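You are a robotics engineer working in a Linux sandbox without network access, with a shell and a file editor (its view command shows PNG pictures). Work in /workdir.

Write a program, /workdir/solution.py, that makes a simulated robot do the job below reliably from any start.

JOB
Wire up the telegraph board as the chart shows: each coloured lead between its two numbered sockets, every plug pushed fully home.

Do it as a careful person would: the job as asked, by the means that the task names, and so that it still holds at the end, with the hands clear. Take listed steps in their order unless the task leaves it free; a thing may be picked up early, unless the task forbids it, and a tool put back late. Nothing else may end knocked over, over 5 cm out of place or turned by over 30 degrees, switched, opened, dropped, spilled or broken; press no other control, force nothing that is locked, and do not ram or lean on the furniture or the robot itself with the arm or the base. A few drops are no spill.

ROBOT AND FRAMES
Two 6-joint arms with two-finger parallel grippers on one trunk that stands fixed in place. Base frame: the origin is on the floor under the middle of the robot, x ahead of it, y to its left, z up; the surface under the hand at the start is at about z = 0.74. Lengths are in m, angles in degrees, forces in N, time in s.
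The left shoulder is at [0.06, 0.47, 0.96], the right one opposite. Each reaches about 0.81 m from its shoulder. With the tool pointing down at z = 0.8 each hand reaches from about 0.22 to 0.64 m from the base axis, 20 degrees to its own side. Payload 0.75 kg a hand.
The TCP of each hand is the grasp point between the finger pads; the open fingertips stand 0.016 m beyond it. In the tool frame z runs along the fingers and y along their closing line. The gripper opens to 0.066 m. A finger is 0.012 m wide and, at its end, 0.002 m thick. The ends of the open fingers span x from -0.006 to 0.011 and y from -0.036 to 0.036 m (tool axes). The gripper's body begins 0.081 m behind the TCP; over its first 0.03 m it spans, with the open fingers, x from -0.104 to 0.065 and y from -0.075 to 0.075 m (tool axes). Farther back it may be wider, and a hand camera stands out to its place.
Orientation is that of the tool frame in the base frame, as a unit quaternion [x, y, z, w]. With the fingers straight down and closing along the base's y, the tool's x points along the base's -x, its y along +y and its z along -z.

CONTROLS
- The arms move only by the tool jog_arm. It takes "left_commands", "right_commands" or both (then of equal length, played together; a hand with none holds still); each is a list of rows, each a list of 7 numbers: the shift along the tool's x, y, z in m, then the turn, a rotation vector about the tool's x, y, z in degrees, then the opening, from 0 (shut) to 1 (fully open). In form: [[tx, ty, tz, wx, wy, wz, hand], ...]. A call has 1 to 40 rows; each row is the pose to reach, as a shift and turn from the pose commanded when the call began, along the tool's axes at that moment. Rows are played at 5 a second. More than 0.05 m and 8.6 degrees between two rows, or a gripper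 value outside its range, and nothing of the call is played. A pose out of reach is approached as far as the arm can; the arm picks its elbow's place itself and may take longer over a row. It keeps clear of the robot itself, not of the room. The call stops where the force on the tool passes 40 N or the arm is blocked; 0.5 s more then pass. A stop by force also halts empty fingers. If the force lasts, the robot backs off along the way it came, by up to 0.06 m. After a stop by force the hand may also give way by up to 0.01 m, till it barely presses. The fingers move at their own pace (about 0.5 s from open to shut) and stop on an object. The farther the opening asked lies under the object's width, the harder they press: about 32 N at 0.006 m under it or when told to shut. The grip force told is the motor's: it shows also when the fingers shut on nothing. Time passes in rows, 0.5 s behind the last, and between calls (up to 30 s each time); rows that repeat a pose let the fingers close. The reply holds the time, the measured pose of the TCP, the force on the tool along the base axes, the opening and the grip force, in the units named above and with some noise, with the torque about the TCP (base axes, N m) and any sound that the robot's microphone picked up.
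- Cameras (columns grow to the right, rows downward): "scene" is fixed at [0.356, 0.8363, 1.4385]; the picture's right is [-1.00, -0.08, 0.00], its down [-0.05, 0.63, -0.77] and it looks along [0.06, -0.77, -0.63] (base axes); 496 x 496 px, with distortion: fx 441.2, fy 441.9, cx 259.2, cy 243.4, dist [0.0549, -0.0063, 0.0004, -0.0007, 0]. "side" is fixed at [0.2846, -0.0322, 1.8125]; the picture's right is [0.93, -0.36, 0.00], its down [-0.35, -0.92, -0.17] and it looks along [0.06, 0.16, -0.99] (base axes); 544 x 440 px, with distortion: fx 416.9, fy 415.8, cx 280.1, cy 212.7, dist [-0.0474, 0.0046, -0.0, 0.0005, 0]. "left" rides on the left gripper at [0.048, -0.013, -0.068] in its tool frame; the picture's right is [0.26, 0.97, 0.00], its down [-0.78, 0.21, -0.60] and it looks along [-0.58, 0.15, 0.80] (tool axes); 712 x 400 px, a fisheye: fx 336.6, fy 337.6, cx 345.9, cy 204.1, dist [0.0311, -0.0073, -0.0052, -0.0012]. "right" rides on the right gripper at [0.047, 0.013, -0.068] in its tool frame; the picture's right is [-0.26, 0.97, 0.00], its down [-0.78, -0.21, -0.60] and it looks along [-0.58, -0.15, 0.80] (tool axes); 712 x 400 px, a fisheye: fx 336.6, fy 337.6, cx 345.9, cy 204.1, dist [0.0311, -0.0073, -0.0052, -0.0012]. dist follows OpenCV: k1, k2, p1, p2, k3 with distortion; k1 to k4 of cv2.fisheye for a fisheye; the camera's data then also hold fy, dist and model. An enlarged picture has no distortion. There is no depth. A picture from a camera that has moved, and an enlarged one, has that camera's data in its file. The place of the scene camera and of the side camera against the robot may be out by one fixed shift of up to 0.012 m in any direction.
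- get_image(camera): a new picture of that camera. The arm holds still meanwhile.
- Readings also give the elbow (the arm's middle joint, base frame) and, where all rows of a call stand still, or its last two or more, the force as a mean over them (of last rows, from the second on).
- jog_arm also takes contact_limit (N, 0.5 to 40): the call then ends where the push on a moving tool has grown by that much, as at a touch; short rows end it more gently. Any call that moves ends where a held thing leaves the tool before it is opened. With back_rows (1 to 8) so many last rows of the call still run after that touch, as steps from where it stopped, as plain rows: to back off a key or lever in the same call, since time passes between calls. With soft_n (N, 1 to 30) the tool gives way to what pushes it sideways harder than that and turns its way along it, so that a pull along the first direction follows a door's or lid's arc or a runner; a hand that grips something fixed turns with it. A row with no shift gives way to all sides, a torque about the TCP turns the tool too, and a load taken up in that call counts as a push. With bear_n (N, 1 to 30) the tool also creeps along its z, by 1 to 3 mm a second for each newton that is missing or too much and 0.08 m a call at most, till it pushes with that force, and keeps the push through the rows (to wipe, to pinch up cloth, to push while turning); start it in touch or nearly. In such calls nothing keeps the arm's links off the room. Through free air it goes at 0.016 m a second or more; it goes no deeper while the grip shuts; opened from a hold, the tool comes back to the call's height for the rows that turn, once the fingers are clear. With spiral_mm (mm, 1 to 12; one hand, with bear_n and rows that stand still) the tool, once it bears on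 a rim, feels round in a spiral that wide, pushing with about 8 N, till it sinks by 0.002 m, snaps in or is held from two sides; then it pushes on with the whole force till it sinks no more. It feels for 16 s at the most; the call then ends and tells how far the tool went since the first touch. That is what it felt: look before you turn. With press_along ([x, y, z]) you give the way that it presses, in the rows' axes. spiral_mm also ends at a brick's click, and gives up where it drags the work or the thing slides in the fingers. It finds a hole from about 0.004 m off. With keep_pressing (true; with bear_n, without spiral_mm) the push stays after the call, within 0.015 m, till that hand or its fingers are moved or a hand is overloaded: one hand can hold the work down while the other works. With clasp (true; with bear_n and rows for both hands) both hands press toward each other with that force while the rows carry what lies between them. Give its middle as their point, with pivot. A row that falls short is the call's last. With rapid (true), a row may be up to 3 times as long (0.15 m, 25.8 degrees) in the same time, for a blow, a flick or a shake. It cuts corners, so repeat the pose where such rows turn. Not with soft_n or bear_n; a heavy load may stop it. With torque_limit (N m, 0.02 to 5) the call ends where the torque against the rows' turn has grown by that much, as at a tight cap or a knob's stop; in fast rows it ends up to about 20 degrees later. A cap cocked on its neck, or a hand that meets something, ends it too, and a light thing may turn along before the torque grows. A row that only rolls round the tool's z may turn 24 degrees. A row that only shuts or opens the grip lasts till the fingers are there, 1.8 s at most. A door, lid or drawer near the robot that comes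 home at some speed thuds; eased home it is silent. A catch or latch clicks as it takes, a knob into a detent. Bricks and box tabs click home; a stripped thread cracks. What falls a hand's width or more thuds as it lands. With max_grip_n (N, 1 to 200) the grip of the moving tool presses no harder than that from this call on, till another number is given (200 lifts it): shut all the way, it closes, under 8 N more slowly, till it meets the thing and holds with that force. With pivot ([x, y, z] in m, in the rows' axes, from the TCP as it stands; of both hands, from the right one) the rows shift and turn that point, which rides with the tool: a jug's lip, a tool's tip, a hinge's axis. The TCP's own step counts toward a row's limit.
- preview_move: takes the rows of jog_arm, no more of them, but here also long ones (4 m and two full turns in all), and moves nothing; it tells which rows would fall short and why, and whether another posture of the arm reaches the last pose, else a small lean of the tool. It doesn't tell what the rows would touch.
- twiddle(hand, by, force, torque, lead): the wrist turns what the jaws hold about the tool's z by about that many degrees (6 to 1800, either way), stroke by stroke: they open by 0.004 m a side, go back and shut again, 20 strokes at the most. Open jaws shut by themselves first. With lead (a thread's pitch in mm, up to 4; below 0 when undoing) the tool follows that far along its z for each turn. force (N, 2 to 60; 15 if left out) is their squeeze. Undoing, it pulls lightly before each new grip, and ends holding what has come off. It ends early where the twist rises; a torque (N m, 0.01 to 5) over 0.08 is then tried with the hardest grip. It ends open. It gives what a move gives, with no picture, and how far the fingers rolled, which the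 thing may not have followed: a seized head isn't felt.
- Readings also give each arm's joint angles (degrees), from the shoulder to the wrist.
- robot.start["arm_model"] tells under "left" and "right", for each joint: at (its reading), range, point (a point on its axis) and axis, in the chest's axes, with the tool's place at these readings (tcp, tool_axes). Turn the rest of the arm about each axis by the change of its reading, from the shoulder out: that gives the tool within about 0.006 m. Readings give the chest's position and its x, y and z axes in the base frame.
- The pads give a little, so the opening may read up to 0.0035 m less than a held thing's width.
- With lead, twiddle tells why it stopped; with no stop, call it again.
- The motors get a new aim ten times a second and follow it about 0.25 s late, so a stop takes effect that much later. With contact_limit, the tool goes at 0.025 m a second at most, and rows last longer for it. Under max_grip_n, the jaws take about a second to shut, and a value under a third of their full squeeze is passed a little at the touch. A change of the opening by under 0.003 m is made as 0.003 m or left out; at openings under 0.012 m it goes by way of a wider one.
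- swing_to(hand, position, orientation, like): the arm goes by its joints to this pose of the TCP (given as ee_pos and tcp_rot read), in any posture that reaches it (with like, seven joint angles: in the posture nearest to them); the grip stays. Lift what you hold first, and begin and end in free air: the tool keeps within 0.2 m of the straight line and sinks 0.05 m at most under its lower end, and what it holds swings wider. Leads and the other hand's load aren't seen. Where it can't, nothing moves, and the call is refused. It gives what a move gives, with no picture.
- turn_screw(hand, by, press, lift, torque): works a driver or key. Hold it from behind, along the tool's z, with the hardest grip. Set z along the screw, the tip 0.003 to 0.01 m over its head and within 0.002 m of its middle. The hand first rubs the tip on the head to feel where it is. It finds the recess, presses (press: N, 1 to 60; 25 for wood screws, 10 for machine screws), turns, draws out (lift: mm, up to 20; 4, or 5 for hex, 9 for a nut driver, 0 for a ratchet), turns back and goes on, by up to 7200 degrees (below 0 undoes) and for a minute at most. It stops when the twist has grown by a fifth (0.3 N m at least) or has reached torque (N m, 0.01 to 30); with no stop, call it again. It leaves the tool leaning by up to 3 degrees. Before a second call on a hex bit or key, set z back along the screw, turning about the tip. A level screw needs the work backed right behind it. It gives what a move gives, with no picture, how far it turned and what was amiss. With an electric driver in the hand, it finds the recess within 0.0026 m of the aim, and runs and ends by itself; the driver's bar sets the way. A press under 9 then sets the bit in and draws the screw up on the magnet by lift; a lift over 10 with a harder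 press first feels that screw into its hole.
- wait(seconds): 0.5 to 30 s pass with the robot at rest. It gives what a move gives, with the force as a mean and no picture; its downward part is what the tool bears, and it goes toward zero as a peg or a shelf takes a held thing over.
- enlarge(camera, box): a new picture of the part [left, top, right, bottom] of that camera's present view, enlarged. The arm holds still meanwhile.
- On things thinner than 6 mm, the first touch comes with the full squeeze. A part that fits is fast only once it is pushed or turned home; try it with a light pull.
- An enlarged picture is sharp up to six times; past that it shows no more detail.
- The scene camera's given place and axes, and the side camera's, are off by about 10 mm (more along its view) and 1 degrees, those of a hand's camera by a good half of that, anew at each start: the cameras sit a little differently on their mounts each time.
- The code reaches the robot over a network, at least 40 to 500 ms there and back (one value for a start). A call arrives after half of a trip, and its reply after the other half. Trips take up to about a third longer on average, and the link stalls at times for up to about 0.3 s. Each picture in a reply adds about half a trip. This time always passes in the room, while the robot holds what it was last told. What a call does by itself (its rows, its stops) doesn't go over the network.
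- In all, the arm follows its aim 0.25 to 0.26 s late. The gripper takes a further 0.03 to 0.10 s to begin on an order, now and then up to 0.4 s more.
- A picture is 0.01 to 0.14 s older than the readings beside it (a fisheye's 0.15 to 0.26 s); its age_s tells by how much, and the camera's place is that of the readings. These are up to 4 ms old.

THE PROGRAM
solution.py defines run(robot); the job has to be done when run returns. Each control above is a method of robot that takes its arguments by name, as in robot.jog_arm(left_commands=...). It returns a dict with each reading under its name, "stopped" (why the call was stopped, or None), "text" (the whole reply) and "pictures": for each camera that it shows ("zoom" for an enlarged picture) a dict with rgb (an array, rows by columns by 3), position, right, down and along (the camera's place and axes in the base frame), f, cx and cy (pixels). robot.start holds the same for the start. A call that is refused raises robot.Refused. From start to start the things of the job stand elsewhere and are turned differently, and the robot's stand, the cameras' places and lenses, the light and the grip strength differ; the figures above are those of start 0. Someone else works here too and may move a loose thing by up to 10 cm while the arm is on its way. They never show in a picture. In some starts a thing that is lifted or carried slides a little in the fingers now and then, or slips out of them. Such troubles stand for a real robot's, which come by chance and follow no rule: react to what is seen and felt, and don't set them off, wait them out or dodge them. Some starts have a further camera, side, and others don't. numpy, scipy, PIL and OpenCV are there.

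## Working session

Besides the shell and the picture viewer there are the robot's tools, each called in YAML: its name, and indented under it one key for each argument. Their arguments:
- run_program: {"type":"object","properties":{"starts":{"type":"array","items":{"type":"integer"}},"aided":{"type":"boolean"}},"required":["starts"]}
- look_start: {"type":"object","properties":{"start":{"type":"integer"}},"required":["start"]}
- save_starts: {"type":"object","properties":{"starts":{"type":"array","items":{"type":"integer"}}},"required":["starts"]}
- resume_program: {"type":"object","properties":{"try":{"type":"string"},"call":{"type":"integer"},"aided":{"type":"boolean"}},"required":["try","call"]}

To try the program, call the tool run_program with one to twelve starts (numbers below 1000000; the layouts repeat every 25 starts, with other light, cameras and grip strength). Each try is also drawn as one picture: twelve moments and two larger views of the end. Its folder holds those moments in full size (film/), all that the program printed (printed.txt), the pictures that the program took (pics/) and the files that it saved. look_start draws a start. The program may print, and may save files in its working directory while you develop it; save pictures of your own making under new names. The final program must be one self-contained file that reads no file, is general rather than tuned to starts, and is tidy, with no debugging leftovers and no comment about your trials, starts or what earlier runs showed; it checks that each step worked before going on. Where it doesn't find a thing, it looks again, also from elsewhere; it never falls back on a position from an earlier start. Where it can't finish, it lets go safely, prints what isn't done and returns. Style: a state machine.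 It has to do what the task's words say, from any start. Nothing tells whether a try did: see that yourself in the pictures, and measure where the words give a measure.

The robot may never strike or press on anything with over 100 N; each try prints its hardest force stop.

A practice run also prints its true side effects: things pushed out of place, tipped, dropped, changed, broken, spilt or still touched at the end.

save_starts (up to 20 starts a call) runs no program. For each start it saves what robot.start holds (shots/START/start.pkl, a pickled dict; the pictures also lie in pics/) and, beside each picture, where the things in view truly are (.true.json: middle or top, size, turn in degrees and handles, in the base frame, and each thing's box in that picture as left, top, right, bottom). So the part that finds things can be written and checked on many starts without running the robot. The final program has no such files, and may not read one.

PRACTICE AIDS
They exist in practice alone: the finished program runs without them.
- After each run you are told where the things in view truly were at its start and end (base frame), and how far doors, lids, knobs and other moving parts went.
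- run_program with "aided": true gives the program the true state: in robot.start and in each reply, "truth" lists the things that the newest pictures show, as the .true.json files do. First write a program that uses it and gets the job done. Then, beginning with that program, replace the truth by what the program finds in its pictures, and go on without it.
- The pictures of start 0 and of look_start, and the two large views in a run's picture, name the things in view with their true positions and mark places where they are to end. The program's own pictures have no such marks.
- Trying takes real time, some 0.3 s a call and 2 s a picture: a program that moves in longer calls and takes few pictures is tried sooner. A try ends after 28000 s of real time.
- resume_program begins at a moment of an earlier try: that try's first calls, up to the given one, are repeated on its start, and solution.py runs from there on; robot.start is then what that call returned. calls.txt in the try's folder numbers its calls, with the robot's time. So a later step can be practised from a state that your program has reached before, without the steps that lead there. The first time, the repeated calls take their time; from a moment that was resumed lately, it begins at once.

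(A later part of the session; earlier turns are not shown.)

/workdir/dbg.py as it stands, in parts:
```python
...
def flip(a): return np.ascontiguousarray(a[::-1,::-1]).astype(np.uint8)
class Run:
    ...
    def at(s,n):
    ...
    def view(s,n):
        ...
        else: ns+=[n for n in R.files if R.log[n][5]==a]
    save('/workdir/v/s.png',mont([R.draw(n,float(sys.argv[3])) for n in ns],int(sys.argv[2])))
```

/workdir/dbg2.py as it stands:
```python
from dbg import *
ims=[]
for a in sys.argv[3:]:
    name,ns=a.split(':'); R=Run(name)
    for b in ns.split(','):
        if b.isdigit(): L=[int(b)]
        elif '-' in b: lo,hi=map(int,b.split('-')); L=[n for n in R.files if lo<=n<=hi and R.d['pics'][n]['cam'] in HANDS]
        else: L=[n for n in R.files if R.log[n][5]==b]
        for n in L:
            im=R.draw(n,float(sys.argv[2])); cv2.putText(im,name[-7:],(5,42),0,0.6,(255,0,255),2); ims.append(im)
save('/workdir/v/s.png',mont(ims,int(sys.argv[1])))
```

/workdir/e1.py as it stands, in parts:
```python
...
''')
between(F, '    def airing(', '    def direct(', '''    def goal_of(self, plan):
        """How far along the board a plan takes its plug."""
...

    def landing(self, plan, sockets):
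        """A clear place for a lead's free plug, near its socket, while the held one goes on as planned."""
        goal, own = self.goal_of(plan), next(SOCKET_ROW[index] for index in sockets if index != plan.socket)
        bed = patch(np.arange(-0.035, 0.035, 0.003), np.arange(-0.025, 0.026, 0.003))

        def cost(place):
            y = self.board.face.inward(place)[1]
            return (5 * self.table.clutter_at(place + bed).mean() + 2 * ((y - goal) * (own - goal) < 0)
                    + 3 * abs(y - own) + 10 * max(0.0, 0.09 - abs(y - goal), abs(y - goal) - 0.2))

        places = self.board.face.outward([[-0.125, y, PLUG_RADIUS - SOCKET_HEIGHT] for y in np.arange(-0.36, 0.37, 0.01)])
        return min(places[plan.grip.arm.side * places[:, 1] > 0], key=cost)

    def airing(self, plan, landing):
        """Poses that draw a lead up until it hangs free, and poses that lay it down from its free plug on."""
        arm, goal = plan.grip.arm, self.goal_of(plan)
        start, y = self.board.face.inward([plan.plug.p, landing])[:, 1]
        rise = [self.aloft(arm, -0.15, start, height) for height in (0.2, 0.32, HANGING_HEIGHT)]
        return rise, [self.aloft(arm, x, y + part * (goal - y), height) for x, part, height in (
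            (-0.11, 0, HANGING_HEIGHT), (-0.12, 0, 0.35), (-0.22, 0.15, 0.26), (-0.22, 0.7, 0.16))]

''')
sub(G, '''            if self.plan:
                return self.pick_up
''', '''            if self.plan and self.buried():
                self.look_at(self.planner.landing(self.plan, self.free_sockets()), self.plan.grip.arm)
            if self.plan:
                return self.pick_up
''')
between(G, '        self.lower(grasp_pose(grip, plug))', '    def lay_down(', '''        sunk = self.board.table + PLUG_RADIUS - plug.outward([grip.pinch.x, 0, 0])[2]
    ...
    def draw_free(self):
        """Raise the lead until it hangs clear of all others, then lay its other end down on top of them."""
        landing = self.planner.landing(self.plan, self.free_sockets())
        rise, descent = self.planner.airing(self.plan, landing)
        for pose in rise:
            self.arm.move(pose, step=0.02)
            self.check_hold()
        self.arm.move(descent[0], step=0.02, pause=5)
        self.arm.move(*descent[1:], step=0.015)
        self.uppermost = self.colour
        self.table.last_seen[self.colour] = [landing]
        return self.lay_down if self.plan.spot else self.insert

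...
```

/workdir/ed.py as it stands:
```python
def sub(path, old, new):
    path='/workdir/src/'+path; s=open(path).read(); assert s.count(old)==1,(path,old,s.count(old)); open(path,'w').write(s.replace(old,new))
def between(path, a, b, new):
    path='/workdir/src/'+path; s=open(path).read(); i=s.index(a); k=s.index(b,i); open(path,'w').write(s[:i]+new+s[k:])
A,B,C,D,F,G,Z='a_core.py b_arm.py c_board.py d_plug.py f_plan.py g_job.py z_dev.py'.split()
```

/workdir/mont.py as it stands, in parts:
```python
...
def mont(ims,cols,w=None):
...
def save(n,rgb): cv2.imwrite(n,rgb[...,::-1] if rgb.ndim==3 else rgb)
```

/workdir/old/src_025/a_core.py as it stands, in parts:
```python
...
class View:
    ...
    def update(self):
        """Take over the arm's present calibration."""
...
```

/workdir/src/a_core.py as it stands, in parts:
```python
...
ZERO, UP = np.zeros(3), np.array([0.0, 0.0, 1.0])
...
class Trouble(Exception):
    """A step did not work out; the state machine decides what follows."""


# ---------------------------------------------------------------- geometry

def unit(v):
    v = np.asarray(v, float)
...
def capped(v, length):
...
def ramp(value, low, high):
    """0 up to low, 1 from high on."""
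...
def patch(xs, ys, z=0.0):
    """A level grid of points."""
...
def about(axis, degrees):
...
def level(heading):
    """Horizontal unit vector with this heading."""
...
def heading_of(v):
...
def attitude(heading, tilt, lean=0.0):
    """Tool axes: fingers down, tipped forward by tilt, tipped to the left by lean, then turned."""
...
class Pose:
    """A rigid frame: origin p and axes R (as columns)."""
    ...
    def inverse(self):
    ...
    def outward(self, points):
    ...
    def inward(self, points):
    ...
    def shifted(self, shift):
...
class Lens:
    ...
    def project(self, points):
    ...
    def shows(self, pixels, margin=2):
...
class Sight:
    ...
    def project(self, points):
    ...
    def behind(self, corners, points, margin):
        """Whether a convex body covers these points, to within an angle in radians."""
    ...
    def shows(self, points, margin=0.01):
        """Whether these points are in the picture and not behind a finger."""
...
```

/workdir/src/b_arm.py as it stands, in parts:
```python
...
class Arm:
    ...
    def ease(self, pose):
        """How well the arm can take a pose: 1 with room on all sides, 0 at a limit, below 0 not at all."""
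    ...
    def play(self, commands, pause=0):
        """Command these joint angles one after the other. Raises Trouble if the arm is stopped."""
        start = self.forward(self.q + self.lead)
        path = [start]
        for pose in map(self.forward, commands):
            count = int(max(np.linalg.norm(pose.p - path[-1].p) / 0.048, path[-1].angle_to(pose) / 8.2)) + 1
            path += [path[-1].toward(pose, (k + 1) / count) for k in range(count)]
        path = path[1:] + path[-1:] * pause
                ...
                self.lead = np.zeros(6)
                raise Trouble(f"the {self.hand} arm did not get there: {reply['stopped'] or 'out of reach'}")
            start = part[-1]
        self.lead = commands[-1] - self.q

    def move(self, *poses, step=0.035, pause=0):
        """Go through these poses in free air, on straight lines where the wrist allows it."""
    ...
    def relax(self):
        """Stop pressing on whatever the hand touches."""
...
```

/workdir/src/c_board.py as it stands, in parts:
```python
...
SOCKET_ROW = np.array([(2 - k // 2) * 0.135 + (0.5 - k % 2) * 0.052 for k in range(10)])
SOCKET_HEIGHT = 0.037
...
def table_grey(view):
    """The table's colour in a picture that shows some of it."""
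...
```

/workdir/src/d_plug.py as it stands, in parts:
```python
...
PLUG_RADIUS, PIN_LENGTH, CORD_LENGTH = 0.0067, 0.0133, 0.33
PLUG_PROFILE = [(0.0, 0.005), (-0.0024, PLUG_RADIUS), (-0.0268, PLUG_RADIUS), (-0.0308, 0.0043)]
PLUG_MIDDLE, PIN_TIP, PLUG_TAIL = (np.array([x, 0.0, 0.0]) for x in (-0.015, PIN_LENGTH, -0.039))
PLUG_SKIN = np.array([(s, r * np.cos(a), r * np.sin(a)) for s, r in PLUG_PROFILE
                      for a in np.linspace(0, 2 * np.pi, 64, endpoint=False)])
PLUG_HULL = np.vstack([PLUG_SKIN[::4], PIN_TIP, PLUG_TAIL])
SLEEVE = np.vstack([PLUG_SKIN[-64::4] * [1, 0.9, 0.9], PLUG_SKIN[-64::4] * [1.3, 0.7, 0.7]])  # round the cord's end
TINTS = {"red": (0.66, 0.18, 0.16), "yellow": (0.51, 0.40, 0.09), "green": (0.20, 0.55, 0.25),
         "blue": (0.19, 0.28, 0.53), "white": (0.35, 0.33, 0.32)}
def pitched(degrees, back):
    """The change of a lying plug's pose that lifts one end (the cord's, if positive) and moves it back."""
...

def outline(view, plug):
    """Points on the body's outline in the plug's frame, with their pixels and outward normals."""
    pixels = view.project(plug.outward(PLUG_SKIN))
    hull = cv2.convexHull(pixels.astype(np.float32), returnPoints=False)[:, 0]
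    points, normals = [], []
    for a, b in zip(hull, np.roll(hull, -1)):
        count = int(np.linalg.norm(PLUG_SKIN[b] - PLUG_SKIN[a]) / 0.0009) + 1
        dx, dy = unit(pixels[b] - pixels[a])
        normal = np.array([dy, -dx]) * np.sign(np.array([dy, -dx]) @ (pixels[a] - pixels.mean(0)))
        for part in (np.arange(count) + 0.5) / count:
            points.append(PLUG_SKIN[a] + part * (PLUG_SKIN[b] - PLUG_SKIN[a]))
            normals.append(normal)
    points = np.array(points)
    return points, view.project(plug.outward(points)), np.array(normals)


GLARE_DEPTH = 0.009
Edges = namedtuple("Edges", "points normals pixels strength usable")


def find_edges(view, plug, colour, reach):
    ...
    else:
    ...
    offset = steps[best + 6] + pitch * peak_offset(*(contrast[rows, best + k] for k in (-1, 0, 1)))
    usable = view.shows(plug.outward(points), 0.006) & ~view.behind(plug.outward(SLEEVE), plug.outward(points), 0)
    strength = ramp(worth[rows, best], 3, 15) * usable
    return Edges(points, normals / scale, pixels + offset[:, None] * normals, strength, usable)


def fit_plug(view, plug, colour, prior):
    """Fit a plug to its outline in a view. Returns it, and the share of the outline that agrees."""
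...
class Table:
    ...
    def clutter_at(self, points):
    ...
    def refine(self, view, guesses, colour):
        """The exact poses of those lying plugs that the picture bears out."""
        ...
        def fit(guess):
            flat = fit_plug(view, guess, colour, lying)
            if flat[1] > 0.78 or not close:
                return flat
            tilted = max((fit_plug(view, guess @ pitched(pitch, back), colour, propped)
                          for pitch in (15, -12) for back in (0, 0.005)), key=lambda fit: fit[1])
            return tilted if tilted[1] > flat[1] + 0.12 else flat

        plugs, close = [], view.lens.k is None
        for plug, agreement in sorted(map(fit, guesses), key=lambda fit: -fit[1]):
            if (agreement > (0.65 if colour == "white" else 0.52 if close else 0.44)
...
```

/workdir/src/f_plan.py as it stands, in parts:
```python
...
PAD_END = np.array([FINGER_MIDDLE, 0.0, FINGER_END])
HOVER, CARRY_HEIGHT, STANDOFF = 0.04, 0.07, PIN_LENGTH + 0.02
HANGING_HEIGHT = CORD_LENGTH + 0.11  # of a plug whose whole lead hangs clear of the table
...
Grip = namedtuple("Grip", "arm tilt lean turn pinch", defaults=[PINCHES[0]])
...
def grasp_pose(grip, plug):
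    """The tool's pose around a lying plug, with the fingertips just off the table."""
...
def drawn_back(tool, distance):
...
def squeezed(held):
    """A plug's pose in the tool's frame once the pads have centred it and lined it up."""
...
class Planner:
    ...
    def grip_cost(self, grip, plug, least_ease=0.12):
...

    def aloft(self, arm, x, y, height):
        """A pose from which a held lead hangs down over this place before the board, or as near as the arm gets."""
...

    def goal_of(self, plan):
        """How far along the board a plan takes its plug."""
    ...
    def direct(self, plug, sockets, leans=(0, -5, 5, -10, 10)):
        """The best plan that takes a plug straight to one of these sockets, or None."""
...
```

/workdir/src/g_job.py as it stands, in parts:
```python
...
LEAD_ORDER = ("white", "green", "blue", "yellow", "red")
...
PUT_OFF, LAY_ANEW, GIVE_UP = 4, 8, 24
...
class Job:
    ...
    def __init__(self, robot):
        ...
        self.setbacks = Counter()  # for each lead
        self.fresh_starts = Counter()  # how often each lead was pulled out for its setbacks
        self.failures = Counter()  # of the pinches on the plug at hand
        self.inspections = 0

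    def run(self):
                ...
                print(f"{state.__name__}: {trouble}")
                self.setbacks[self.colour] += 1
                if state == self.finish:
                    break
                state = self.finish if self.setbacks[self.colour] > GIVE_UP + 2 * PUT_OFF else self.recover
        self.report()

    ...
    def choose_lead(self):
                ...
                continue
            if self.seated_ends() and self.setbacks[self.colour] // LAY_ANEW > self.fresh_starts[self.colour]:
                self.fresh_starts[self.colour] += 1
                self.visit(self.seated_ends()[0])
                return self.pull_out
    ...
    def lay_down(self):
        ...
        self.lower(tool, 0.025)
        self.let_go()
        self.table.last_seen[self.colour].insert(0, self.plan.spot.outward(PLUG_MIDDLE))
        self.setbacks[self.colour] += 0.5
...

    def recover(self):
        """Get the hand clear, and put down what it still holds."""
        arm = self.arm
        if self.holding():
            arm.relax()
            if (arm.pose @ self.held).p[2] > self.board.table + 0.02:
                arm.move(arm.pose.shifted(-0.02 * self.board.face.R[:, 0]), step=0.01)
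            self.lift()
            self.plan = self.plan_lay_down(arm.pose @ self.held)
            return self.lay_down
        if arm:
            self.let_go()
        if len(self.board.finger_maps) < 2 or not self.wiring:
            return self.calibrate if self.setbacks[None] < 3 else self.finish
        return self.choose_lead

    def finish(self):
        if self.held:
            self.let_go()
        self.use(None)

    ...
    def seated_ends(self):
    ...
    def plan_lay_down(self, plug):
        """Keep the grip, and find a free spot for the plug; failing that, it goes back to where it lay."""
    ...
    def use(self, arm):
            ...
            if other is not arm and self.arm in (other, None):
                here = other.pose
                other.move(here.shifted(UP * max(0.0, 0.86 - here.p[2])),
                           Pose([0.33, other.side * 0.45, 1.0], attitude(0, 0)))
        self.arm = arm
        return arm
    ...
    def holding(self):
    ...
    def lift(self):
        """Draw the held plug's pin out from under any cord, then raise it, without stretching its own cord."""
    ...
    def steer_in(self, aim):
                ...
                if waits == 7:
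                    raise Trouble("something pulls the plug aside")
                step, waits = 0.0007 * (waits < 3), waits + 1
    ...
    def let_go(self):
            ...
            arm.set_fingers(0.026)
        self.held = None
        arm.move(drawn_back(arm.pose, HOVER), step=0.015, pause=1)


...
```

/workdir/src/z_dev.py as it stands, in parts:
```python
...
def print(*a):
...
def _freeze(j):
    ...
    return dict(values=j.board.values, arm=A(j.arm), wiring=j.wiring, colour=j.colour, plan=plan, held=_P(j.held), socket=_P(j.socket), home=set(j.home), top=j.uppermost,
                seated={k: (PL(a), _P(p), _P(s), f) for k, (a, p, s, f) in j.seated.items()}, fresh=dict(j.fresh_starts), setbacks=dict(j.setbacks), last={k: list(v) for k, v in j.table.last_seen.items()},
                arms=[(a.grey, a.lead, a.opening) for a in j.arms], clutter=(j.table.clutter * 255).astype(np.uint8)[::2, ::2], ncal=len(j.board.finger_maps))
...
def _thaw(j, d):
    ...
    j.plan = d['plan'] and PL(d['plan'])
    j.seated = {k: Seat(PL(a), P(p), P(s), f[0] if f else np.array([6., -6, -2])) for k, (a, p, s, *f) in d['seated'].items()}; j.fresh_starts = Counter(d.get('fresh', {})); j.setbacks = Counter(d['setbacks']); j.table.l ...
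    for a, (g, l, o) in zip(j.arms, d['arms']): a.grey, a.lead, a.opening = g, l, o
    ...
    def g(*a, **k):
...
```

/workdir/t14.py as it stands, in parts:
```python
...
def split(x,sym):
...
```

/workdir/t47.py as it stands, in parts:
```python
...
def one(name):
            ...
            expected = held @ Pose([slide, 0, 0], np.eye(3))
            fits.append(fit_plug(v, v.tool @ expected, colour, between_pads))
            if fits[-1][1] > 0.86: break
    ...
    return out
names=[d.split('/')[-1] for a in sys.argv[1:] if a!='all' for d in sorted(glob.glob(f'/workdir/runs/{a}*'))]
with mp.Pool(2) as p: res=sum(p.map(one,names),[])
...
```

```bash
cd /workdir && cat > e5.py <<'EOF'
from ed import *
sub(A, '''    """A step did not work out; the state machine decides what follows."""
''', '''    """A step did not work out; the state machine decides what follows."""


class Snag(Trouble):
    """Something holds the hand back."""
''')
sub(B, '''                raise Trouble(f"the {self.hand} arm did not get there: {reply['stopped'] or 'out of reach'}")
''', '''                if reply["stopped"]:
                    raise Snag(f"the {self.hand} arm was stopped: {reply['stopped']}")
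                raise Trouble(f"a row was out of the {self.hand} arm's reach")
''')
sub(G, '''raise Trouble("something pulls the plug aside")''', '''raise Snag("something pulls the plug aside")''')
sub(G, '''                here = other.pose
                other.move(here.shifted(UP * max(0.0, 0.86 - here.p[2])),
                           Pose([0.33, other.side * 0.45, 1.0], attitude(0, 0)))
''', '''                risen = other.pose.shifted(UP * (0.86 - other.pose.p[2]))
                way = [risen] if other.pose.p[2] < 0.86 and other.ease(risen) > -0.1 else []
                other.move(*way, Pose([0.33, other.side * 0.45, 1.0], attitude(0, 0)))
''')
sub(G, '''        self.fresh_starts = Counter()  # how often each lead was pulled out for its setbacks
''', '''        self.patience = dict.fromkeys(LEAD_ORDER, LAY_ANEW)  # the setbacks at which each lead is laid anew
        self.mishaps = []  # since the fingers last let go
''')
sub(G, '''                self.setbacks[self.colour] += 1
                if state == self.finish:
''', '''                self.setbacks[self.colour] += 1
                self.mishaps.append(trouble)
                if state == self.finish:
''')
sub(G, '''            if self.seated_ends() and self.setbacks[self.colour] // LAY_ANEW > self.fresh_starts[self.colour]:
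                self.fresh_starts[self.colour] += 1
''', '''            if self.seated_ends() and self.setbacks[self.colour] >= self.patience[self.colour]:
                self.patience[self.colour] = self.setbacks[self.colour] + LAY_ANEW
''')
between(G, '    def recover(self):', '        if arm:\n            self.let_go()', '''    def recover(self):
        """Get the hand clear, and put down what it still holds. A lead that has snagged is laid anew."""
        arm = self.arm
        if self.holding() and len(self.mishaps) <= 3:
            arm.relax()
            snagged = isinstance(self.mishaps[-1], Snag)
            if snagged:
                self.uppermost = None
                if self.seated_ends():
                    self.patience[self.colour] = 0
            plug = self.board.face.inward((arm.pose @ self.held).p)
            if plug[0] > -0.05 and plug[2] > 0.02 - SOCKET_HEIGHT:
                arm.move(arm.pose.shifted(-0.02 * self.board.face.R[:, 0]), step=0.01)
            if snagged or len(self.mishaps) > 1:
                self.plan = self.planner.retreat(self.plan, arm.pose @ self.held)
            else:
                self.lift()
                self.plan = self.plan_lay_down(arm.pose @ self.held)
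            return self.lay_down
''')
sub(G, '''        self.held = None
        arm.move(drawn_back(arm.pose, HOVER), step=0.015, pause=1)
''', '''        self.held, self.mishaps = None, []
        arm.move(drawn_back(arm.pose, HOVER), step=0.015, pause=1)
''')
sub(G, "self.planner.airing(self.plan, landing)", "self.planner.airing(self.plan, self.held, landing)")
between(F, '    def aloft(', '    def goal_of', '''    def aloft(self, arm, held, x, y, height):
        """A pose from which a held lead hangs down over this place before the board, or as near as the arm gets."""
        high = ramp(height, 0.2, HANGING_HEIGHT)
        R = attitude(-arm.side * (40 + 10 * high), 45 + 23 * high)
        overhang = np.r_[R[:2] @ held.outward(1.8 * PLUG_TAIL), R[2] @ PAD_END]
        pose = Pose(self.board.face.outward([x, y, height - SOCKET_HEIGHT]) - overhang, R)
        return max((pose.shifted([0, arm.side * more, 0]) for more in np.arange(0, 0.4, 0.01)),
                   key=lambda pose: min(arm.ease(pose), 0.2))

''')
between(F, '    def landing(', '    def direct(', '''    def landing(self, plan, sockets):
        """A clear place for a lead's free plug, from which the cord runs in an easy bow to the held one's goal."""
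        goal, own = self.goal_of(plan), next(SOCKET_ROW[index] for index in sockets if index != plan.socket)
        bed = patch(np.arange(-0.035, 0.035, 0.003), np.arange(-0.025, 0.026, 0.003))

        def cost(place):
            span = self.board.face.inward(place)[1] - goal
            return (5 * self.table.clutter_at(place + bed).mean() + 2 * (span * (own - goal) < 0)
                    + 10 * max(0.0, 0.16 - abs(span), abs(span) - 0.22) + abs(span))

        places = self.board.face.outward(patch(-0.125, np.arange(-0.36, 0.37, 0.01), PLUG_RADIUS - SOCKET_HEIGHT)[:, 0])
        return min(places[plan.grip.arm.side * places[:, 1] > -0.05], key=cost)

    def airing(self, plan, held, landing):
        """Poses that draw a lead up until it hangs free, and poses that lay it down from its free plug on."""
        arm, goal = plan.grip.arm, self.goal_of(plan)
        start, y = self.board.face.inward([plan.plug.p, landing])[:, 1]
        rise = [self.aloft(arm, held, -0.15, start, height) for height in (0.2, 0.32, HANGING_HEIGHT)]
        return rise, [self.aloft(arm, held, x, y + part * (goal - y), height) for x, part, height in (
            (-0.11, 0, HANGING_HEIGHT), (-0.12, 0, 0.35), (-0.22, 0.15, 0.26), (-0.22, 0.7, 0.16))]

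    def retreat(self, plan, plug):
        """The plan that puts a held plug down at once, a little way back toward where it was taken."""
        x, y, _ = self.board.face.inward(plug.p + capped(plan.plug.p - plug.p, 0.04))
        point = self.board.face.outward([np.clip(x, -0.22, -0.07), y, PLUG_RADIUS - SOCKET_HEIGHT])
        spots = [Pose(point, about(UP, heading_of(pose.R[:, 0]))) for pose in (plug, plan.plug, self.board.face)]
        return plan._replace(spot=next((spot for spot in spots if self.grip_cost(plan.grip, spot, 0) < np.inf), plan.plug))

''')
sub(Z, "fresh=dict(j.fresh_starts)", "patience=dict(j.patience)")
sub(Z, "j.fresh_starts = Counter(d.get('fresh', {}))", "j.patience.update(d.get('patience', {}))")
EOF
python3 e5.py && cat > t55.py <<'EOF'
from dbg import *
for name in ('030_start61','030_start88','030_start60'):
    R=Run(name); R.at(100); j=R.job; print(name,j.board.face.p*1000)
    for arm in j.arms:
      for turn in (0,180):
        held=squeezed(grasp_pose(Grip(None,22,0,turn),Pose(np.zeros(3),np.eye(3))).inverse())
        for x,h in ((-0.15,0.2),(-0.15,0.32),(-0.15,.44),(-0.11,.44),(-0.12,.35),(-0.22,.26),(-0.22,.16)):
            row=[]
            for y in arm.side*np.array([-0.1,-0.05,0,0.1,0.2,0.3,0.45]):
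                yf=y-j.board.face.p[1]
                P=j.planner.aloft(arm,held,x,yf,h); hang=(P@held).outward(1.8*PLUG_TAIL)
                row.append(f'{100*(hang[1]-y):4.0f}/{arm.ease(P):.1f}')
            if name!='030_start60' and (turn==0 or h>0.4): print(arm.hand[0],turn,x,h,' '.join(row))
EOF
python3 t55.py
```

```text
030_start61 [538.6  98.4 777.2]
l 0 -0.15 0.2    0/0.3    0/1.0    0/1.0    0/0.7    5/0.2    0/0.5    0/1.0
l 0 -0.15 0.32    0/0.5    0/1.0    0/1.0    0/0.8    0/0.7    0/1.0    0/1.0
l 0 -0.15 0.44    0/0.2    0/1.0    0/1.0    0/1.0    0/1.0    0/1.0    0/1.0
l 0 -0.11 0.44    3/0.3    0/0.7    0/1.0    0/1.0    0/1.0    0/1.0    0/1.0
l 0 -0.12 0.35    1/0.3    0/1.0    0/1.0    0/0.9    0/1.0    0/1.0    0/1.0
l 0 -0.22 0.26    0/1.0    0/1.0    0/1.0    0/0.9    0/0.4    0/0.8    0/1.0
l 0 -0.22 0.16    0/1.0    0/1.0    0/1.0    0/0.4   14/0.3    4/0.3    2/0.2
l 180 -0.15 0.44    0/1.0    0/1.0    0/1.0    0/1.0    0/1.0    0/1.0    0/1.0
l 180 -0.11 0.44    0/1.0    0/1.0    0/1.0    0/1.0    0/1.0    0/1.0    0/1.0
r 0 -0.15 0.2    0/0.3    0/1.0    0/1.0    0/0.7   -6/0.2    0/0.5    0/1.0
r 0 -0.15 0.32    0/0.4    0/1.0    0/1.0    0/0.7    0/0.6    0/1.0    0/1.0
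r 0 -0.15 0.44   -1/0.4    0/1.0    0/1.0    0/0.9    0/1.0    0/1.0    0/1.0
r 0 -0.11 0.44   -3/0.3    0/0.7    0/1.0    0/1.0    0/1.0    0/1.0    0/1.0
r 0 -0.12 0.35   -1/0.3    0/1.0    0/1.0    0/0.8    0/0.9    0/1.0    0/1.0
r 0 -0.22 0.26    0/1.0    0/1.0    0/1.0    0/0.9    0/0.3    0/0.8    0/1.0
r 0 -0.22 0.16    0/1.0    0/1.0    0/1.0    0/0.4  -14/0.2   -4/0.2   -2/0.2
r 180 -0.15 0.44    0/1.0    0/1.0    0/1.0    0/0.9    0/1.0    0/1.0    0/1.0
r 180 -0.11 0.44    0/1.0    0/1.0    0/1.0    0/1.0    0/1.0    0/1.0    0/1.0
030_start88 [545.5  95.  778.6]
l 0 -0.15 0.2    0/0.3    0/1.0    0/1.0    0/0.9    0/0.4    0/0.8    0/1.0
l 0 -0.15 0.32    0/0.4    0/1.0    0/1.0    0/1.0    0/0.9    0/1.0    0/1.0
l 0 -0.15 0.44    1/0.3    0/1.0    0/1.0    0/1.0    0/1.0    0/1.0    0/1.0
l 0 -0.11 0.44    3/0.3    0/0.6    0/1.0    0/1.0    0/1.0    0/1.0    0/1.0
l 0 -0.12 0.35    1/0.3    0/1.0    0/1.0    0/1.0    0/1.0    0/1.0    0/1.0
l 0 -0.22 0.26    0/1.0    0/1.0    0/1.0    0/1.0    0/0.5    0/1.0    0/1.0
l 0 -0.22 0.16    0/1.0    0/1.0    0/1.0    0/0.6   12/0.2    2/0.2    0/0.4
l 180 -0.15 0.44    0/1.0    0/1.0    0/1.0    0/1.0    0/1.0    0/1.0    0/1.0
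l 180 -0.11 0.44    0/1.0    0/1.0    0/1.0    0/1.0    0/1.0    0/1.0    0/1.0
r 0 -0.15 0.2    0/0.2    0/1.0    0/1.0    0/0.8    0/0.2    0/0.6    0/1.0
r 0 -0.15 0.32    0/0.3    0/1.0    0/1.0    0/0.8    0/0.8    0/1.0    0/1.0
r 0 -0.15 0.44   -1/0.3    0/1.0    0/1.0    0/1.0    0/1.0    0/1.0    0/1.0
r 0 -0.11 0.44   -3/0.2    0/0.6    0/1.0    0/1.0    0/1.0    0/1.0    0/1.0
r 0 -0.12 0.35   -2/0.4    0/1.0    0/1.0    0/0.9    0/1.0    0/1.0    0/1.0
r 0 -0.22 0.26    0/1.0    0/1.0    0/1.0    0/0.9    0/0.4    0/0.9    0/1.0
r 0 -0.22 0.16    0/1.0    0/1.0    0/1.0    0/0.5  -14/0.3   -4/0.3   -1/0.2
r 180 -0.15 0.44    0/1.0    0/1.0    0/1.0    0/1.0    0/1.0    0/1.0    0/1.0
r 180 -0.11 0.44    0/1.0    0/1.0    0/1.0    0/1.0    0/1.0    0/1.0    0/1.0
030_start60 [540.1 103.1 777.9]
```

```bash
cd /workdir && python3 - <<'EOF'
from ed import *
between(F, '    def aloft(', '    def goal_of', '''    def aloft(self, arm, held, x, y, height):
        """A pose from which a held lead hangs down over this place before the board, or as near as the arm gets."""
        high = ramp(height, 0.14, HANGING_HEIGHT)
        R = attitude(-arm.side * (35 + 15 * high), 28 + 40 * high)
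        overhang = np.r_[R[:2] @ held.outward(1.8 * PLUG_TAIL), R[2] @ PAD_END]
        pose = Pose(self.board.face.outward([x, y, height - SOCKET_HEIGHT]) - overhang, R)
        shifts = [more * way for more in np.arange(0, 0.3, 0.01) for way in (level(90 * arm.side), level(0))]
        return max(map(pose.shifted, shifts), key=lambda pose: min(arm.ease(pose), 0.2))

''')
EOF
cat > t55.py <<'EOF'
from dbg import *
R=Run('030_start61'); R.at(100); j=R.job
for fx in (0.54,0.49):
    j.board.face.p[0]=fx; print(fx)
    for arm in j.arms[1:]:
      for turn in (0,180):
        held=squeezed(grasp_pose(Grip(None,22,0,turn),Pose(np.zeros(3),np.eye(3))).inverse())
        for x,h in ((-0.15,0.2),(-0.15,0.32),(-0.15,.44),(-0.11,.44),(-0.12,.35),(-0.22,.26),(-0.22,.16)):
            row=[]
            for y in arm.side*np.array([-0.1,-0.05,0,0.1,0.15,0.2,0.25,0.3,0.45]):
                yf=y-j.board.face.p[1]
                P=j.planner.aloft(arm,held,x,yf,h); hang=(P@held).outward(1.8*PLUG_TAIL)
                row.append(f'{100*(hang[0]-fx-x):3.0f},{100*(hang[1]-y):3.0f}/{arm.ease(P):.1f}')
            if turn==0 or h<0.25: print(arm.hand[0],turn,x,h,' '.join(row))
EOF
python3 t55.py
```

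```text
0.54
r 0 -0.15 0.2   0, -4/0.4  -0,  0/0.6  -0,  0/1.0  -0,  0/1.0  -0,  0/1.0  -0,  0/1.0  -0,  0/1.0  -0,  0/1.0  -0,  0/1.0
r 0 -0.15 0.32   0, -1/0.2  -0,  0/1.0  -0,  0/1.0  -0,  0/1.0  -0,  0/1.0  -0,  0/1.0  -0,  0/1.0  -0,  0/1.0  -0,  0/1.0
r 0 -0.15 0.44   0, -1/0.4  -0,  0/1.0  -0,  0/1.0  -0,  0/0.9  -0,  0/1.0  -0,  0/1.0  -0,  0/1.0  -0,  0/1.0  -0,  0/1.0
r 0 -0.11 0.44   0, -3/0.3  -0,  0/0.7  -0,  0/1.0  -0,  0/1.0  -0,  0/1.0  -0,  0/1.0  -0,  0/1.0  -0,  0/1.0  -0,  0/1.0
r 0 -0.12 0.35   0, -3/0.4  -0,  0/0.7  -0,  0/1.0  -0,  0/1.0  -0,  0/1.0  -0,  0/1.0  -0,  0/1.0  -0,  0/1.0  -0,  0/1.0
r 0 -0.22 0.26   0,  0/0.5  -0,  0/1.0  -0,  0/1.0  -0,  0/1.0  -0,  0/1.0  -0,  0/1.0  -0,  0/1.0  -0,  0/1.0  -0,  0/1.0
r 0 -0.22 0.16   0, -1/0.2  -0,  0/1.0  -0,  0/1.0  -0,  0/1.0  -0,  0/1.0  -0,  0/1.0  -0,  0/1.0  -0,  0/1.0  -0,  0/1.0
r 180 -0.15 0.2   0,  0/1.0  -0,  0/1.0  -0,  0/1.0  -0,  0/1.0  -0,  0/1.0  -0,  0/1.0  -0,  0/1.0  -0,  0/1.0  -0,  0/1.0
r 180 -0.22 0.16   0,  0/1.0  -0,  0/1.0  -0,  0/1.0  -0,  0/1.0  -0,  0/1.0  -0,  0/1.0  -0,  0/0.3   3,  0/0.3   3,  0/0.2
0.49
r 0 -0.15 0.2   0, -1/0.2  -0,  0/1.0  -0,  0/1.0  -0,  0/1.0  -0,  0/1.0  -0,  0/1.0  -0,  0/1.0  -0,  0/1.0  -0,  0/1.0
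r 0 -0.15 0.32   0,  0/0.5  -0,  0/1.0  -0,  0/1.0  -0,  0/1.0  -0,  0/1.0  -0,  0/1.0  -0,  0/1.0  -0,  0/1.0  -0,  0/1.0
r 0 -0.15 0.44   0,  0/0.6  -0,  0/1.0  -0,  0/1.0  -0,  0/0.9  -0,  0/0.9  -0,  0/1.0  -0,  0/1.0  -0,  0/1.0  -0,  0/1.0
r 0 -0.11 0.44   0,  0/0.3  -0,  0/1.0  -0,  0/1.0  -0,  0/0.9  -0,  0/1.0  -0,  0/1.0  -0,  0/1.0  -0,  0/1.0  -0,  0/1.0
r 0 -0.12 0.35   0,  0/0.3  -0,  0/1.0  -0,  0/1.0  -0,  0/1.0  -0,  0/1.0  -0,  0/1.0  -0,  0/1.0  -0,  0/1.0  -0,  0/1.0
r 0 -0.22 0.26   0,  0/0.8  -0,  0/1.0  -0,  0/1.0  -0,  0/1.0  -0,  0/1.0  -0,  0/1.0  -0,  0/1.0  -0,  0/1.0  -0,  0/0.9
r 0 -0.22 0.16   0,  0/0.4  -0,  0/1.0  -0,  0/1.0  -0,  0/1.0  -0,  0/1.0  -0,  0/1.0  -0,  0/1.0  -0,  0/1.0   1,  0/0.3
r 180 -0.15 0.2   0,  0/1.0  -0,  0/1.0  -0,  0/1.0  -0,  0/1.0  -0,  0/1.0  -0,  0/1.0  -0,  0/0.8  -0,  0/0.3  -0,  0/0.5
r 180 -0.22 0.16   0,  0/1.0  -0,  0/1.0  -0,  0/1.0  -0,  0/1.0  -0,  0/1.0  -0,  0/0.6   4,  0/0.2   8,  0/0.3   8,  0/0.2
```

```bash
cd /workdir && python3 - <<'EOF'
from ed import *
between(D, 'def outline(', 'GLARE_DEPTH =', '''def outline(view, plug):
    """Points on the outline of the body and the sleeve in the plug's frame, with their pixels and outward normals."""
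    aside = unit(np.cross(plug.inward(view.camera.p), PIN_TIP))
    corners = np.vstack([PLUG_SKIN, *([s, 0, 0] + side * r * aside for side in (-1, 1) for s, r in SLEEVE_PROFILE)])
    pixels, n = view.project(plug.outward(corners)), len(PLUG_SKIN)
    hull = cv2.convexHull(pixels[:n].astype(np.float32), returnPoints=False)[:, 0]
    lines = [(a, b, pixels[:n].mean(0)) for a, b in zip(hull, np.roll(hull, -1))]
    lines += [(a, a + 1, pixels[n:].mean(0)) for a in (n, n + 2)]
    points, normals = [], []
    for a, b, within in lines:
        count = int(np.linalg.norm(corners[b] - corners[a]) / 0.0009) + 1
        normal = unit(pixels[b] - pixels[a])[::-1] * [1, -1]
        for part in (np.arange(count) + 0.5) / count:
            points.append(corners[a] + part * (corners[b] - corners[a]))
            normals.append(normal * np.sign(normal @ (pixels[a] - within)))
    points = np.array(points)
    return points, view.project(plug.outward(points)), np.array(normals)


''')
sub(D, '''SLEEVE = np.vstack([PLUG_SKIN[-64::4] * [1, 0.9, 0.9], PLUG_SKIN[-64::4] * [1.3, 0.7, 0.7]])  # round the cord's end
''', '''SLEEVE = np.vstack([PLUG_SKIN[-64::4] * [1, 0.9, 0.9], PLUG_SKIN[-64::4] * [1.3, 0.7, 0.7]])
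''')
sub(D, '''PLUG_MIDDLE, PIN_TIP, PLUG_TAIL =''', '''SLEEVE_PROFILE = [(-0.032, 0.0038), (-0.038, 0.0027)]  # round the cord's end
PLUG_MIDDLE, PIN_TIP, PLUG_TAIL =''')
sub(D, '''    usable = view.shows(plug.outward(points), 0.006) & ~view.behind(plug.outward(SLEEVE), plug.outward(points), 0)
''', '''    rim = plug.outward(points)
    merged = np.where(points[:, 0] < SLEEVE_PROFILE[0][0], view.behind(plug.outward(PLUG_SKIN), rim, 0.003),
                      view.behind(plug.outward(SLEEVE), rim, 0))
    usable = view.shows(rim, 0.006) & ~merged
''')
sub(D, '''            flat = fit_plug(view, guess, colour, lying)
            if flat[1] > 0.78 or not close:
                return flat
            tilted = max((fit_plug(view, guess @ pitched(pitch, back), colour, propped)
''', '''            flat = fit_plug(view, guess, colour, lying)
            if flat[1] < 0.85:
                turned = fit_plug(view, flat[0] @ END_FOR_END, colour, lying)
                if turned[1] > flat[1] + 0.04:
                    guess, flat = turned[0], turned
            if flat[1] > 0.78 or not close:
                return flat
            tilted = max((fit_plug(view, guess @ pitched(pitch, back), colour, propped)
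''')
sub(D, '''TINTS = {"red"''', '''END_FOR_END = Pose(2 * PLUG_MIDDLE, about(UP, 180))
TINTS = {"red"''')
EOF
cat > t56.py <<'EOF'
from dbg import *
import multiprocessing as mp
def one(name):
    R=Run(name); out=[]
    for n in R.files:
        if R.log[n][5] not in ('pick_up','look_at'): continue
        v=R.view(n); d=R.at(n); j=R.job; close=v.lens.k is None
        if not close and n%3: continue
        v.arm.grey=table_grey(v)
        notes=[x for x in R.notes.get(n,[]) if x[0]=='lying']
        for x in notes:
            if x[4]<0.4: continue
            got=[]
            fp=globals()['fit_plug']
            def spy(*a):
                r=fp(*a); got.append(r); return r
            globals()['fit_plug']=spy
            res=j.table.refine(v,[Pose(*x[2])],x[1])
            globals()['fit_plug']=fp
            O=Pose(*x[3]); P=res[0] if res else None
            flipd=P is not None and P.R[:,0]@O.R[:,0]<0
            im=None
            if flipd or (P is None and x[4]>0.7):
                im=v.rgb.astype(np.uint8).copy(); c=v.project(O.outward(PLUG_MIDDLE)).astype(int); h=170 if close else 40
                im=cv2.getRectSubPix(im,(2*h,2*h),tuple(map(float,c))); im=cv2.resize(im,(200,200),interpolation=cv2.INTER_CUBIC)
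                if P:
                    q=((v.project(P.outward(PIN_TIP))-c)*100/h+100).astype(int); cv2.circle(im,tuple(map(int,q)),4,(255,0,255),1)
                im=flip(im); cv2.putText(im,f'{name[-2:]} {n} {x[1][0]} '+'/'.join(f'{100*g[1]:.0f}' for g in got[:2]),(2,14),0,0.5,(255,0,255),1)
            out.append((name,n,x[1],close,x[4],got[0][1],got[1][1] if len(got)>1 else None,flipd,1000*O.inward(got[0][0].outward(PLUG_MIDDLE))-1000*PLUG_MIDDLE,im))
    return out
names=[d.split('/')[-1] for a in sys.argv[1:] for d in sorted(glob.glob(f'/workdir/runs/{a}*'))]
with mp.Pool(2) as p: res=sum(p.map(one,names),[])
for close in (1,0):
  for c in TINTS:
    r=[x for x in res if x[2]==c and x[3]==close and x[4]>0.7]
    if r: a=np.array([x[4:6] for x in r]); print(close,c,len(r),np.round(100*np.median(a,0)),np.round(100*np.percentile(a[:,1]-a[:,0],[5,50,95])),np.round(np.sqrt(np.mean([x[8]**2 for x in r],0)),2).tolist(), 'flipped',sum(x[7] for x in r))
ims=[x[9] for x in res if x[9] is not None]; print(len(res),len(ims))
if ims: save('/workdir/v/s.png',mont(ims[:42],7))
EOF
time python3 t56.py 030_start6[012] 030_start8 029_start5; python3 t47.py 030_start6[012] 030_start8 029_start5 all | head -40
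```

```text
red 37 old<.66/.86 1 3 new 1 4 d rms [0.07, 0.04, 0.09]
yellow 42 old<.66/.86 0 6 new 0 5 d rms [0.12, 0.04, 0.09]
green 55 old<.66/.86 12 17 new 0 2 d rms [0.19, 0.07, 0.13]
blue 48 old<.66/.86 0 3 new 0 1 d rms [0.07, 0.05, 0.1]
white 37 old<.66/.86 0 7 new 0 4 d rms [0.05, 0.02, 0.03]
start60 458 red 0.55->0.48 [-1.5 -0.3 -0.9] 6 p28
start61 99 white 0.75->0.79 [-0.1  0.   0.1] 6 p15
start61 334 yellow 0.77->0.73 [ 0.1 -0.  -0. ] 6 p18
start61 414 red 0.87->0.83 [-1.2 -0.1  0.3] 6 p24
start88 67 white 0.74->0.78 [ 0.   0.  -0.1] 6 p23
start88 391 yellow 0.69->0.69 [ 0.1  0.  -0. ] 6 p46
start88 435 yellow 0.80->0.80 [ 0. -0. -0.] 6 p49
start88 438 yellow 0.79->0.79 [-0. -0. -0.] 6 p48
start53 100 white 0.86->0.87 [-1.4  0.   0.3] 2 p21
start56 101 white 0.84->0.89 [-1.  -0.1  0.2] 1 p18
start56 230 green 0.66->0.90 [ 1.2 -0.3 -1.4] 1 p30
start56 282 blue 0.82->0.93 [-0.8  0.1 -0. ] 1 p22
start56 366 blue 0.80->0.73 [-0.2 -0.   0.3] 6 p22
start56 586 green 0.66->1.00 [ 1.3 -0.3 -2.3] 3 p32
start56 609 green 0.55->0.93 [-0.3 -0.   2.1] 1 p46
start56 687 blue 0.86->0.88 [ 1.1  0.1 -0.2] 4 p16
start56 836 green 0.47->0.84 [-0.7 -0.1 -0.9] 6 p40
start56 862 green 0.51->0.82 [-0.1 -0.  -2.7] 6 p44
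start56 1022 green 0.62->0.88 [-1.1 -0.  -1.3] 3 p26
start56 1097 green 0.61->0.87 [ 1.  -0.1 -0. ] 2 p21
start57 134 green 0.77->0.97 [ 1.1  0.2 -0.2] 1 p28
start57 177 green 0.94->0.96 [ 1.  -0.2 -0.2] 1 p20
start57 401 red 0.83->0.85 [-0.8  0.1  0.8] 6 p19
start59 180 green 0.82->0.96 [ 0.9 -0.1 -0.3] 1 p22
start59 215 green 0.85->0.93 [-1.   0.2  0.2] 1 p29multiprocessing.pool.RemoteTraceback: 
"""
Traceback (most recent call last):
  File "/workdir/t56.py", line 29, in one
    out.append((name,n,x[1],close,x[4],got[0][1],got[1][1] if len(got)>1 else None,flipd,1000*O.inward(got[0][0].outward(PLUG_MIDDLE))-1000*PLUG_MIDDLE,im))
                                       ~~~^^^
IndexError: list index out of range
"""

The above exception was the direct cause of the following exception:

Traceback (most recent call last):
  File "/workdir/t56.py", line 32, in <module>
    with mp.Pool(2) as p: res=sum(p.map(one,names),[])
                                  ~~~~~^^^^^^^^^^^
IndexError: list index out of range

real	0m1.497s
user	0m2.034s
sys	0m0.212s
```

```bash
cd /workdir && sed -i "s/globals()\['fit_plug'\]/sys.modules['dbg'].__dict__['fit_plug']/g" t56.py && time python3 t56.py 030_start6[012] 030_start8 029_start5
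```

```text
1 red 31 [99. 99.] [-8.  0.  3.] [0.35, 0.09, 0.29] flipped 0
1 yellow 24 [100. 100.] [0. 0. 0.] [0.14, 0.03, 0.1] flipped 0
1 green 38 [96. 97.] [-7.  0.  9.] [0.58, 0.13, 0.38] flipped 0
1 blue 54 [94. 95.] [-5.  0.  6.] [0.58, 0.05, 0.19] flipped 5
1 white 21 [100. 100.] [0. 0. 0.] [0.04, 0.01, 0.04] flipped 0
0 red 31 [90. 92.] [-3.  0.  4.] [0.05, 0.02, 0.06] flipped 0
0 yellow 10 [97. 97.] [-15.  -1.   1.] [0.05, 0.04, 0.1] flipped 1
0 green 33 [87. 88.] [-6.  0.  3.] [0.06, 0.03, 0.07] flipped 1
0 blue 18 [86. 88.] [-8. -1.  6.] [0.04, 0.05, 0.1] flipped 2
0 white 6 [95. 94.] [-4.  0.  1.] [0.05, 0.06, 0.15] flipped 0
350 29
real	1m3.005s
user	1m41.790s
sys	0m0.975s
```

View /workdir/v/s.png

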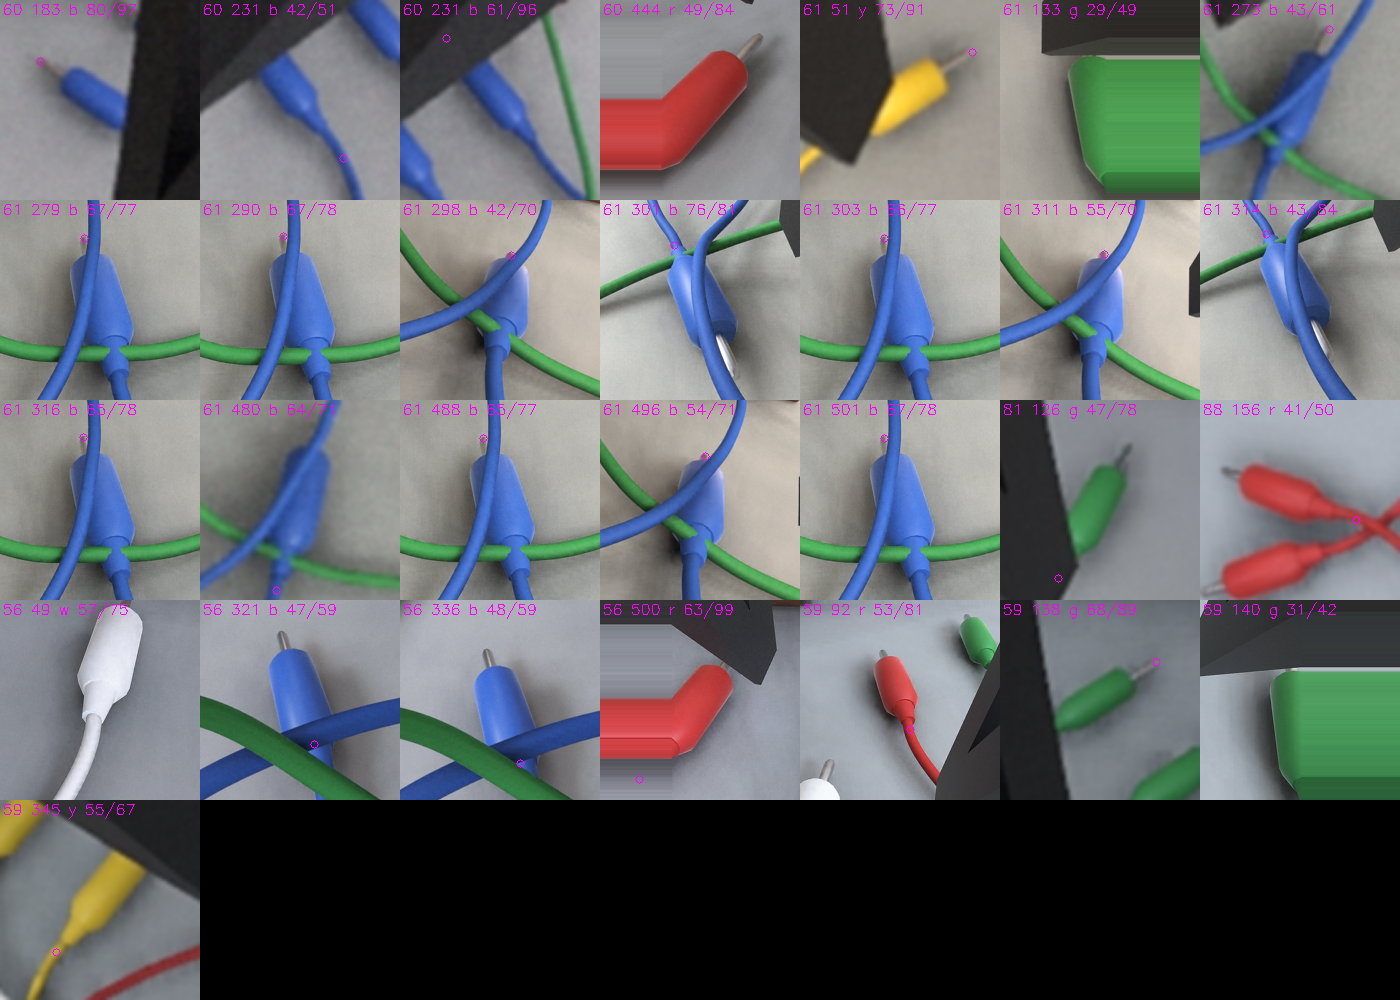

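```bash
cd /workdir && python3 - <<'EOF'
from ed import *
sub(D, '''                turned = fit_plug(view, flat[0] @ END_FOR_END, colour, lying)
                if turned[1] > flat[1] + 0.04:
''', '''                flat, turned = (fit_plug(view, plug, colour, lying) for plug in (flat[0], flat[0] @ END_FOR_END))
                if turned[1] > flat[1] + 0.04:
''')
EOF
sed -i 's/for g in got\[:2\]/for g in got[:3]/' t56.py; time python3 t56.py 030_start6[012] 030_start8 029_start5 | tail -1
```

```text
350 19
real	1m15.935s
user	2m6.197s
sys	0m0.706s
```

View /workdir/v/s.png

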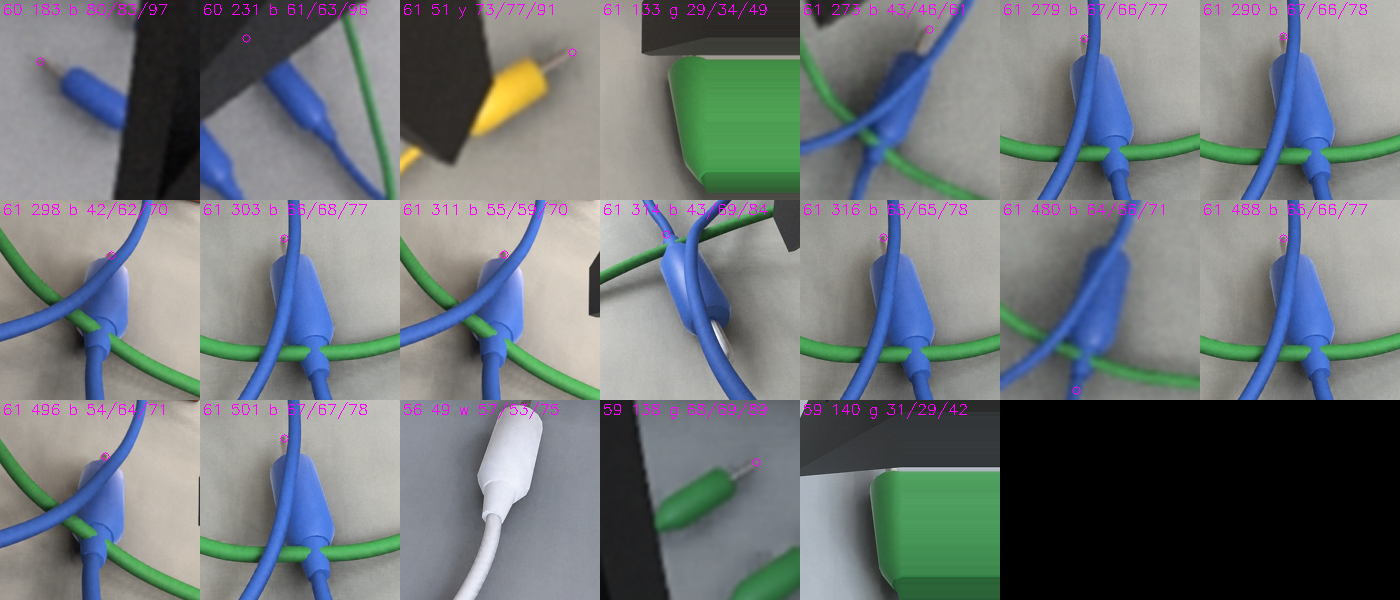

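```bash
cd /workdir && awk -F'[][]' '$2>=370 && $2<=470' runs/030_start88/out.txt | cut -c1-260; python3 dbg2.py 5 0.4 030_start88:378-440
```

```text
[373]   push 4 IN snap n 8 8 ring [0.  0.2 0.4] entry [-1.2 -0.5  0.2] idle 6.0 4.0/13 6.0/5 7.9/9 8.2/14 8.8/18 11.6/21 11.7/17 14.4/21 14.5/29 
[376]   gap 4 -0.4 [ 0.2 -0.7] ag 1.0 ring [-0. -0.  0.]
[378] pick_up yellow l (35, 10, 0) [415.  91. 748.] h-42 -> 7 cost 3.4
[386]   grasp ('body', np.float64(-0.0235)) w 0.0126 off [-2.5 -1.  21.2] plug dz 3.1 open 27.8
[388]   hold [-1.8 20.2] p44.8 -> [-6.9 27.8] p45.6 ag 0.86/4
[391]   hold [-6.9 27.8] p45.6 -> [-8.4 29.8] p46.4 ag 0.69/6
[407]   push 7 IN SILENT n 7 8 ring [ 0.   0.1 -0.8] entry [-1.  -0.4 -0.2] idle 4.0 4.6/4 10.0/8 10.1/13 10.4/17 10.4/16 11.3/20 11.5/17 12.2/22 13.5/8 
[410]   gap 7 None None ag 0.25 ring None
[420] !! confirm: the plug has left socket 7
[420] recover
[424] pick_up yellow l (35, 0, 0) [510.  -4. 748.] h-46 -> 7 cost 1.9
[433]   grasp ('body', np.float64(-0.0145)) w 0.0118 off [ 4.  -0.1 12.1] plug dz 3.9 open 28.1
[435]   hold [ 4.3 11.8] p49.5 -> [ 3.3 14.3] p48.8 ag 0.80/6
[438]   hold [ 3.3 14.3] p48.8 -> [ 2.2 16.3] p48.4 ag 0.79/6
[456]   push 7 IN SILENT n 7 10 ring [ 0.  -0.1 -0.6] entry [0.1 0.4 0.4] idle 5.0 5.3/4 6.5/8 7.7/11 9.1/14 13.3/15 13.5/16 14.2/17 14.6/25 16.4/14 16.5/14 16.6/20 STOP the arm was blocked; the commanded pose is no
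[459]   gap 7 1.1 [-0.6 -1. ] ag 1.0 ring [-0.  0.  0.]
```

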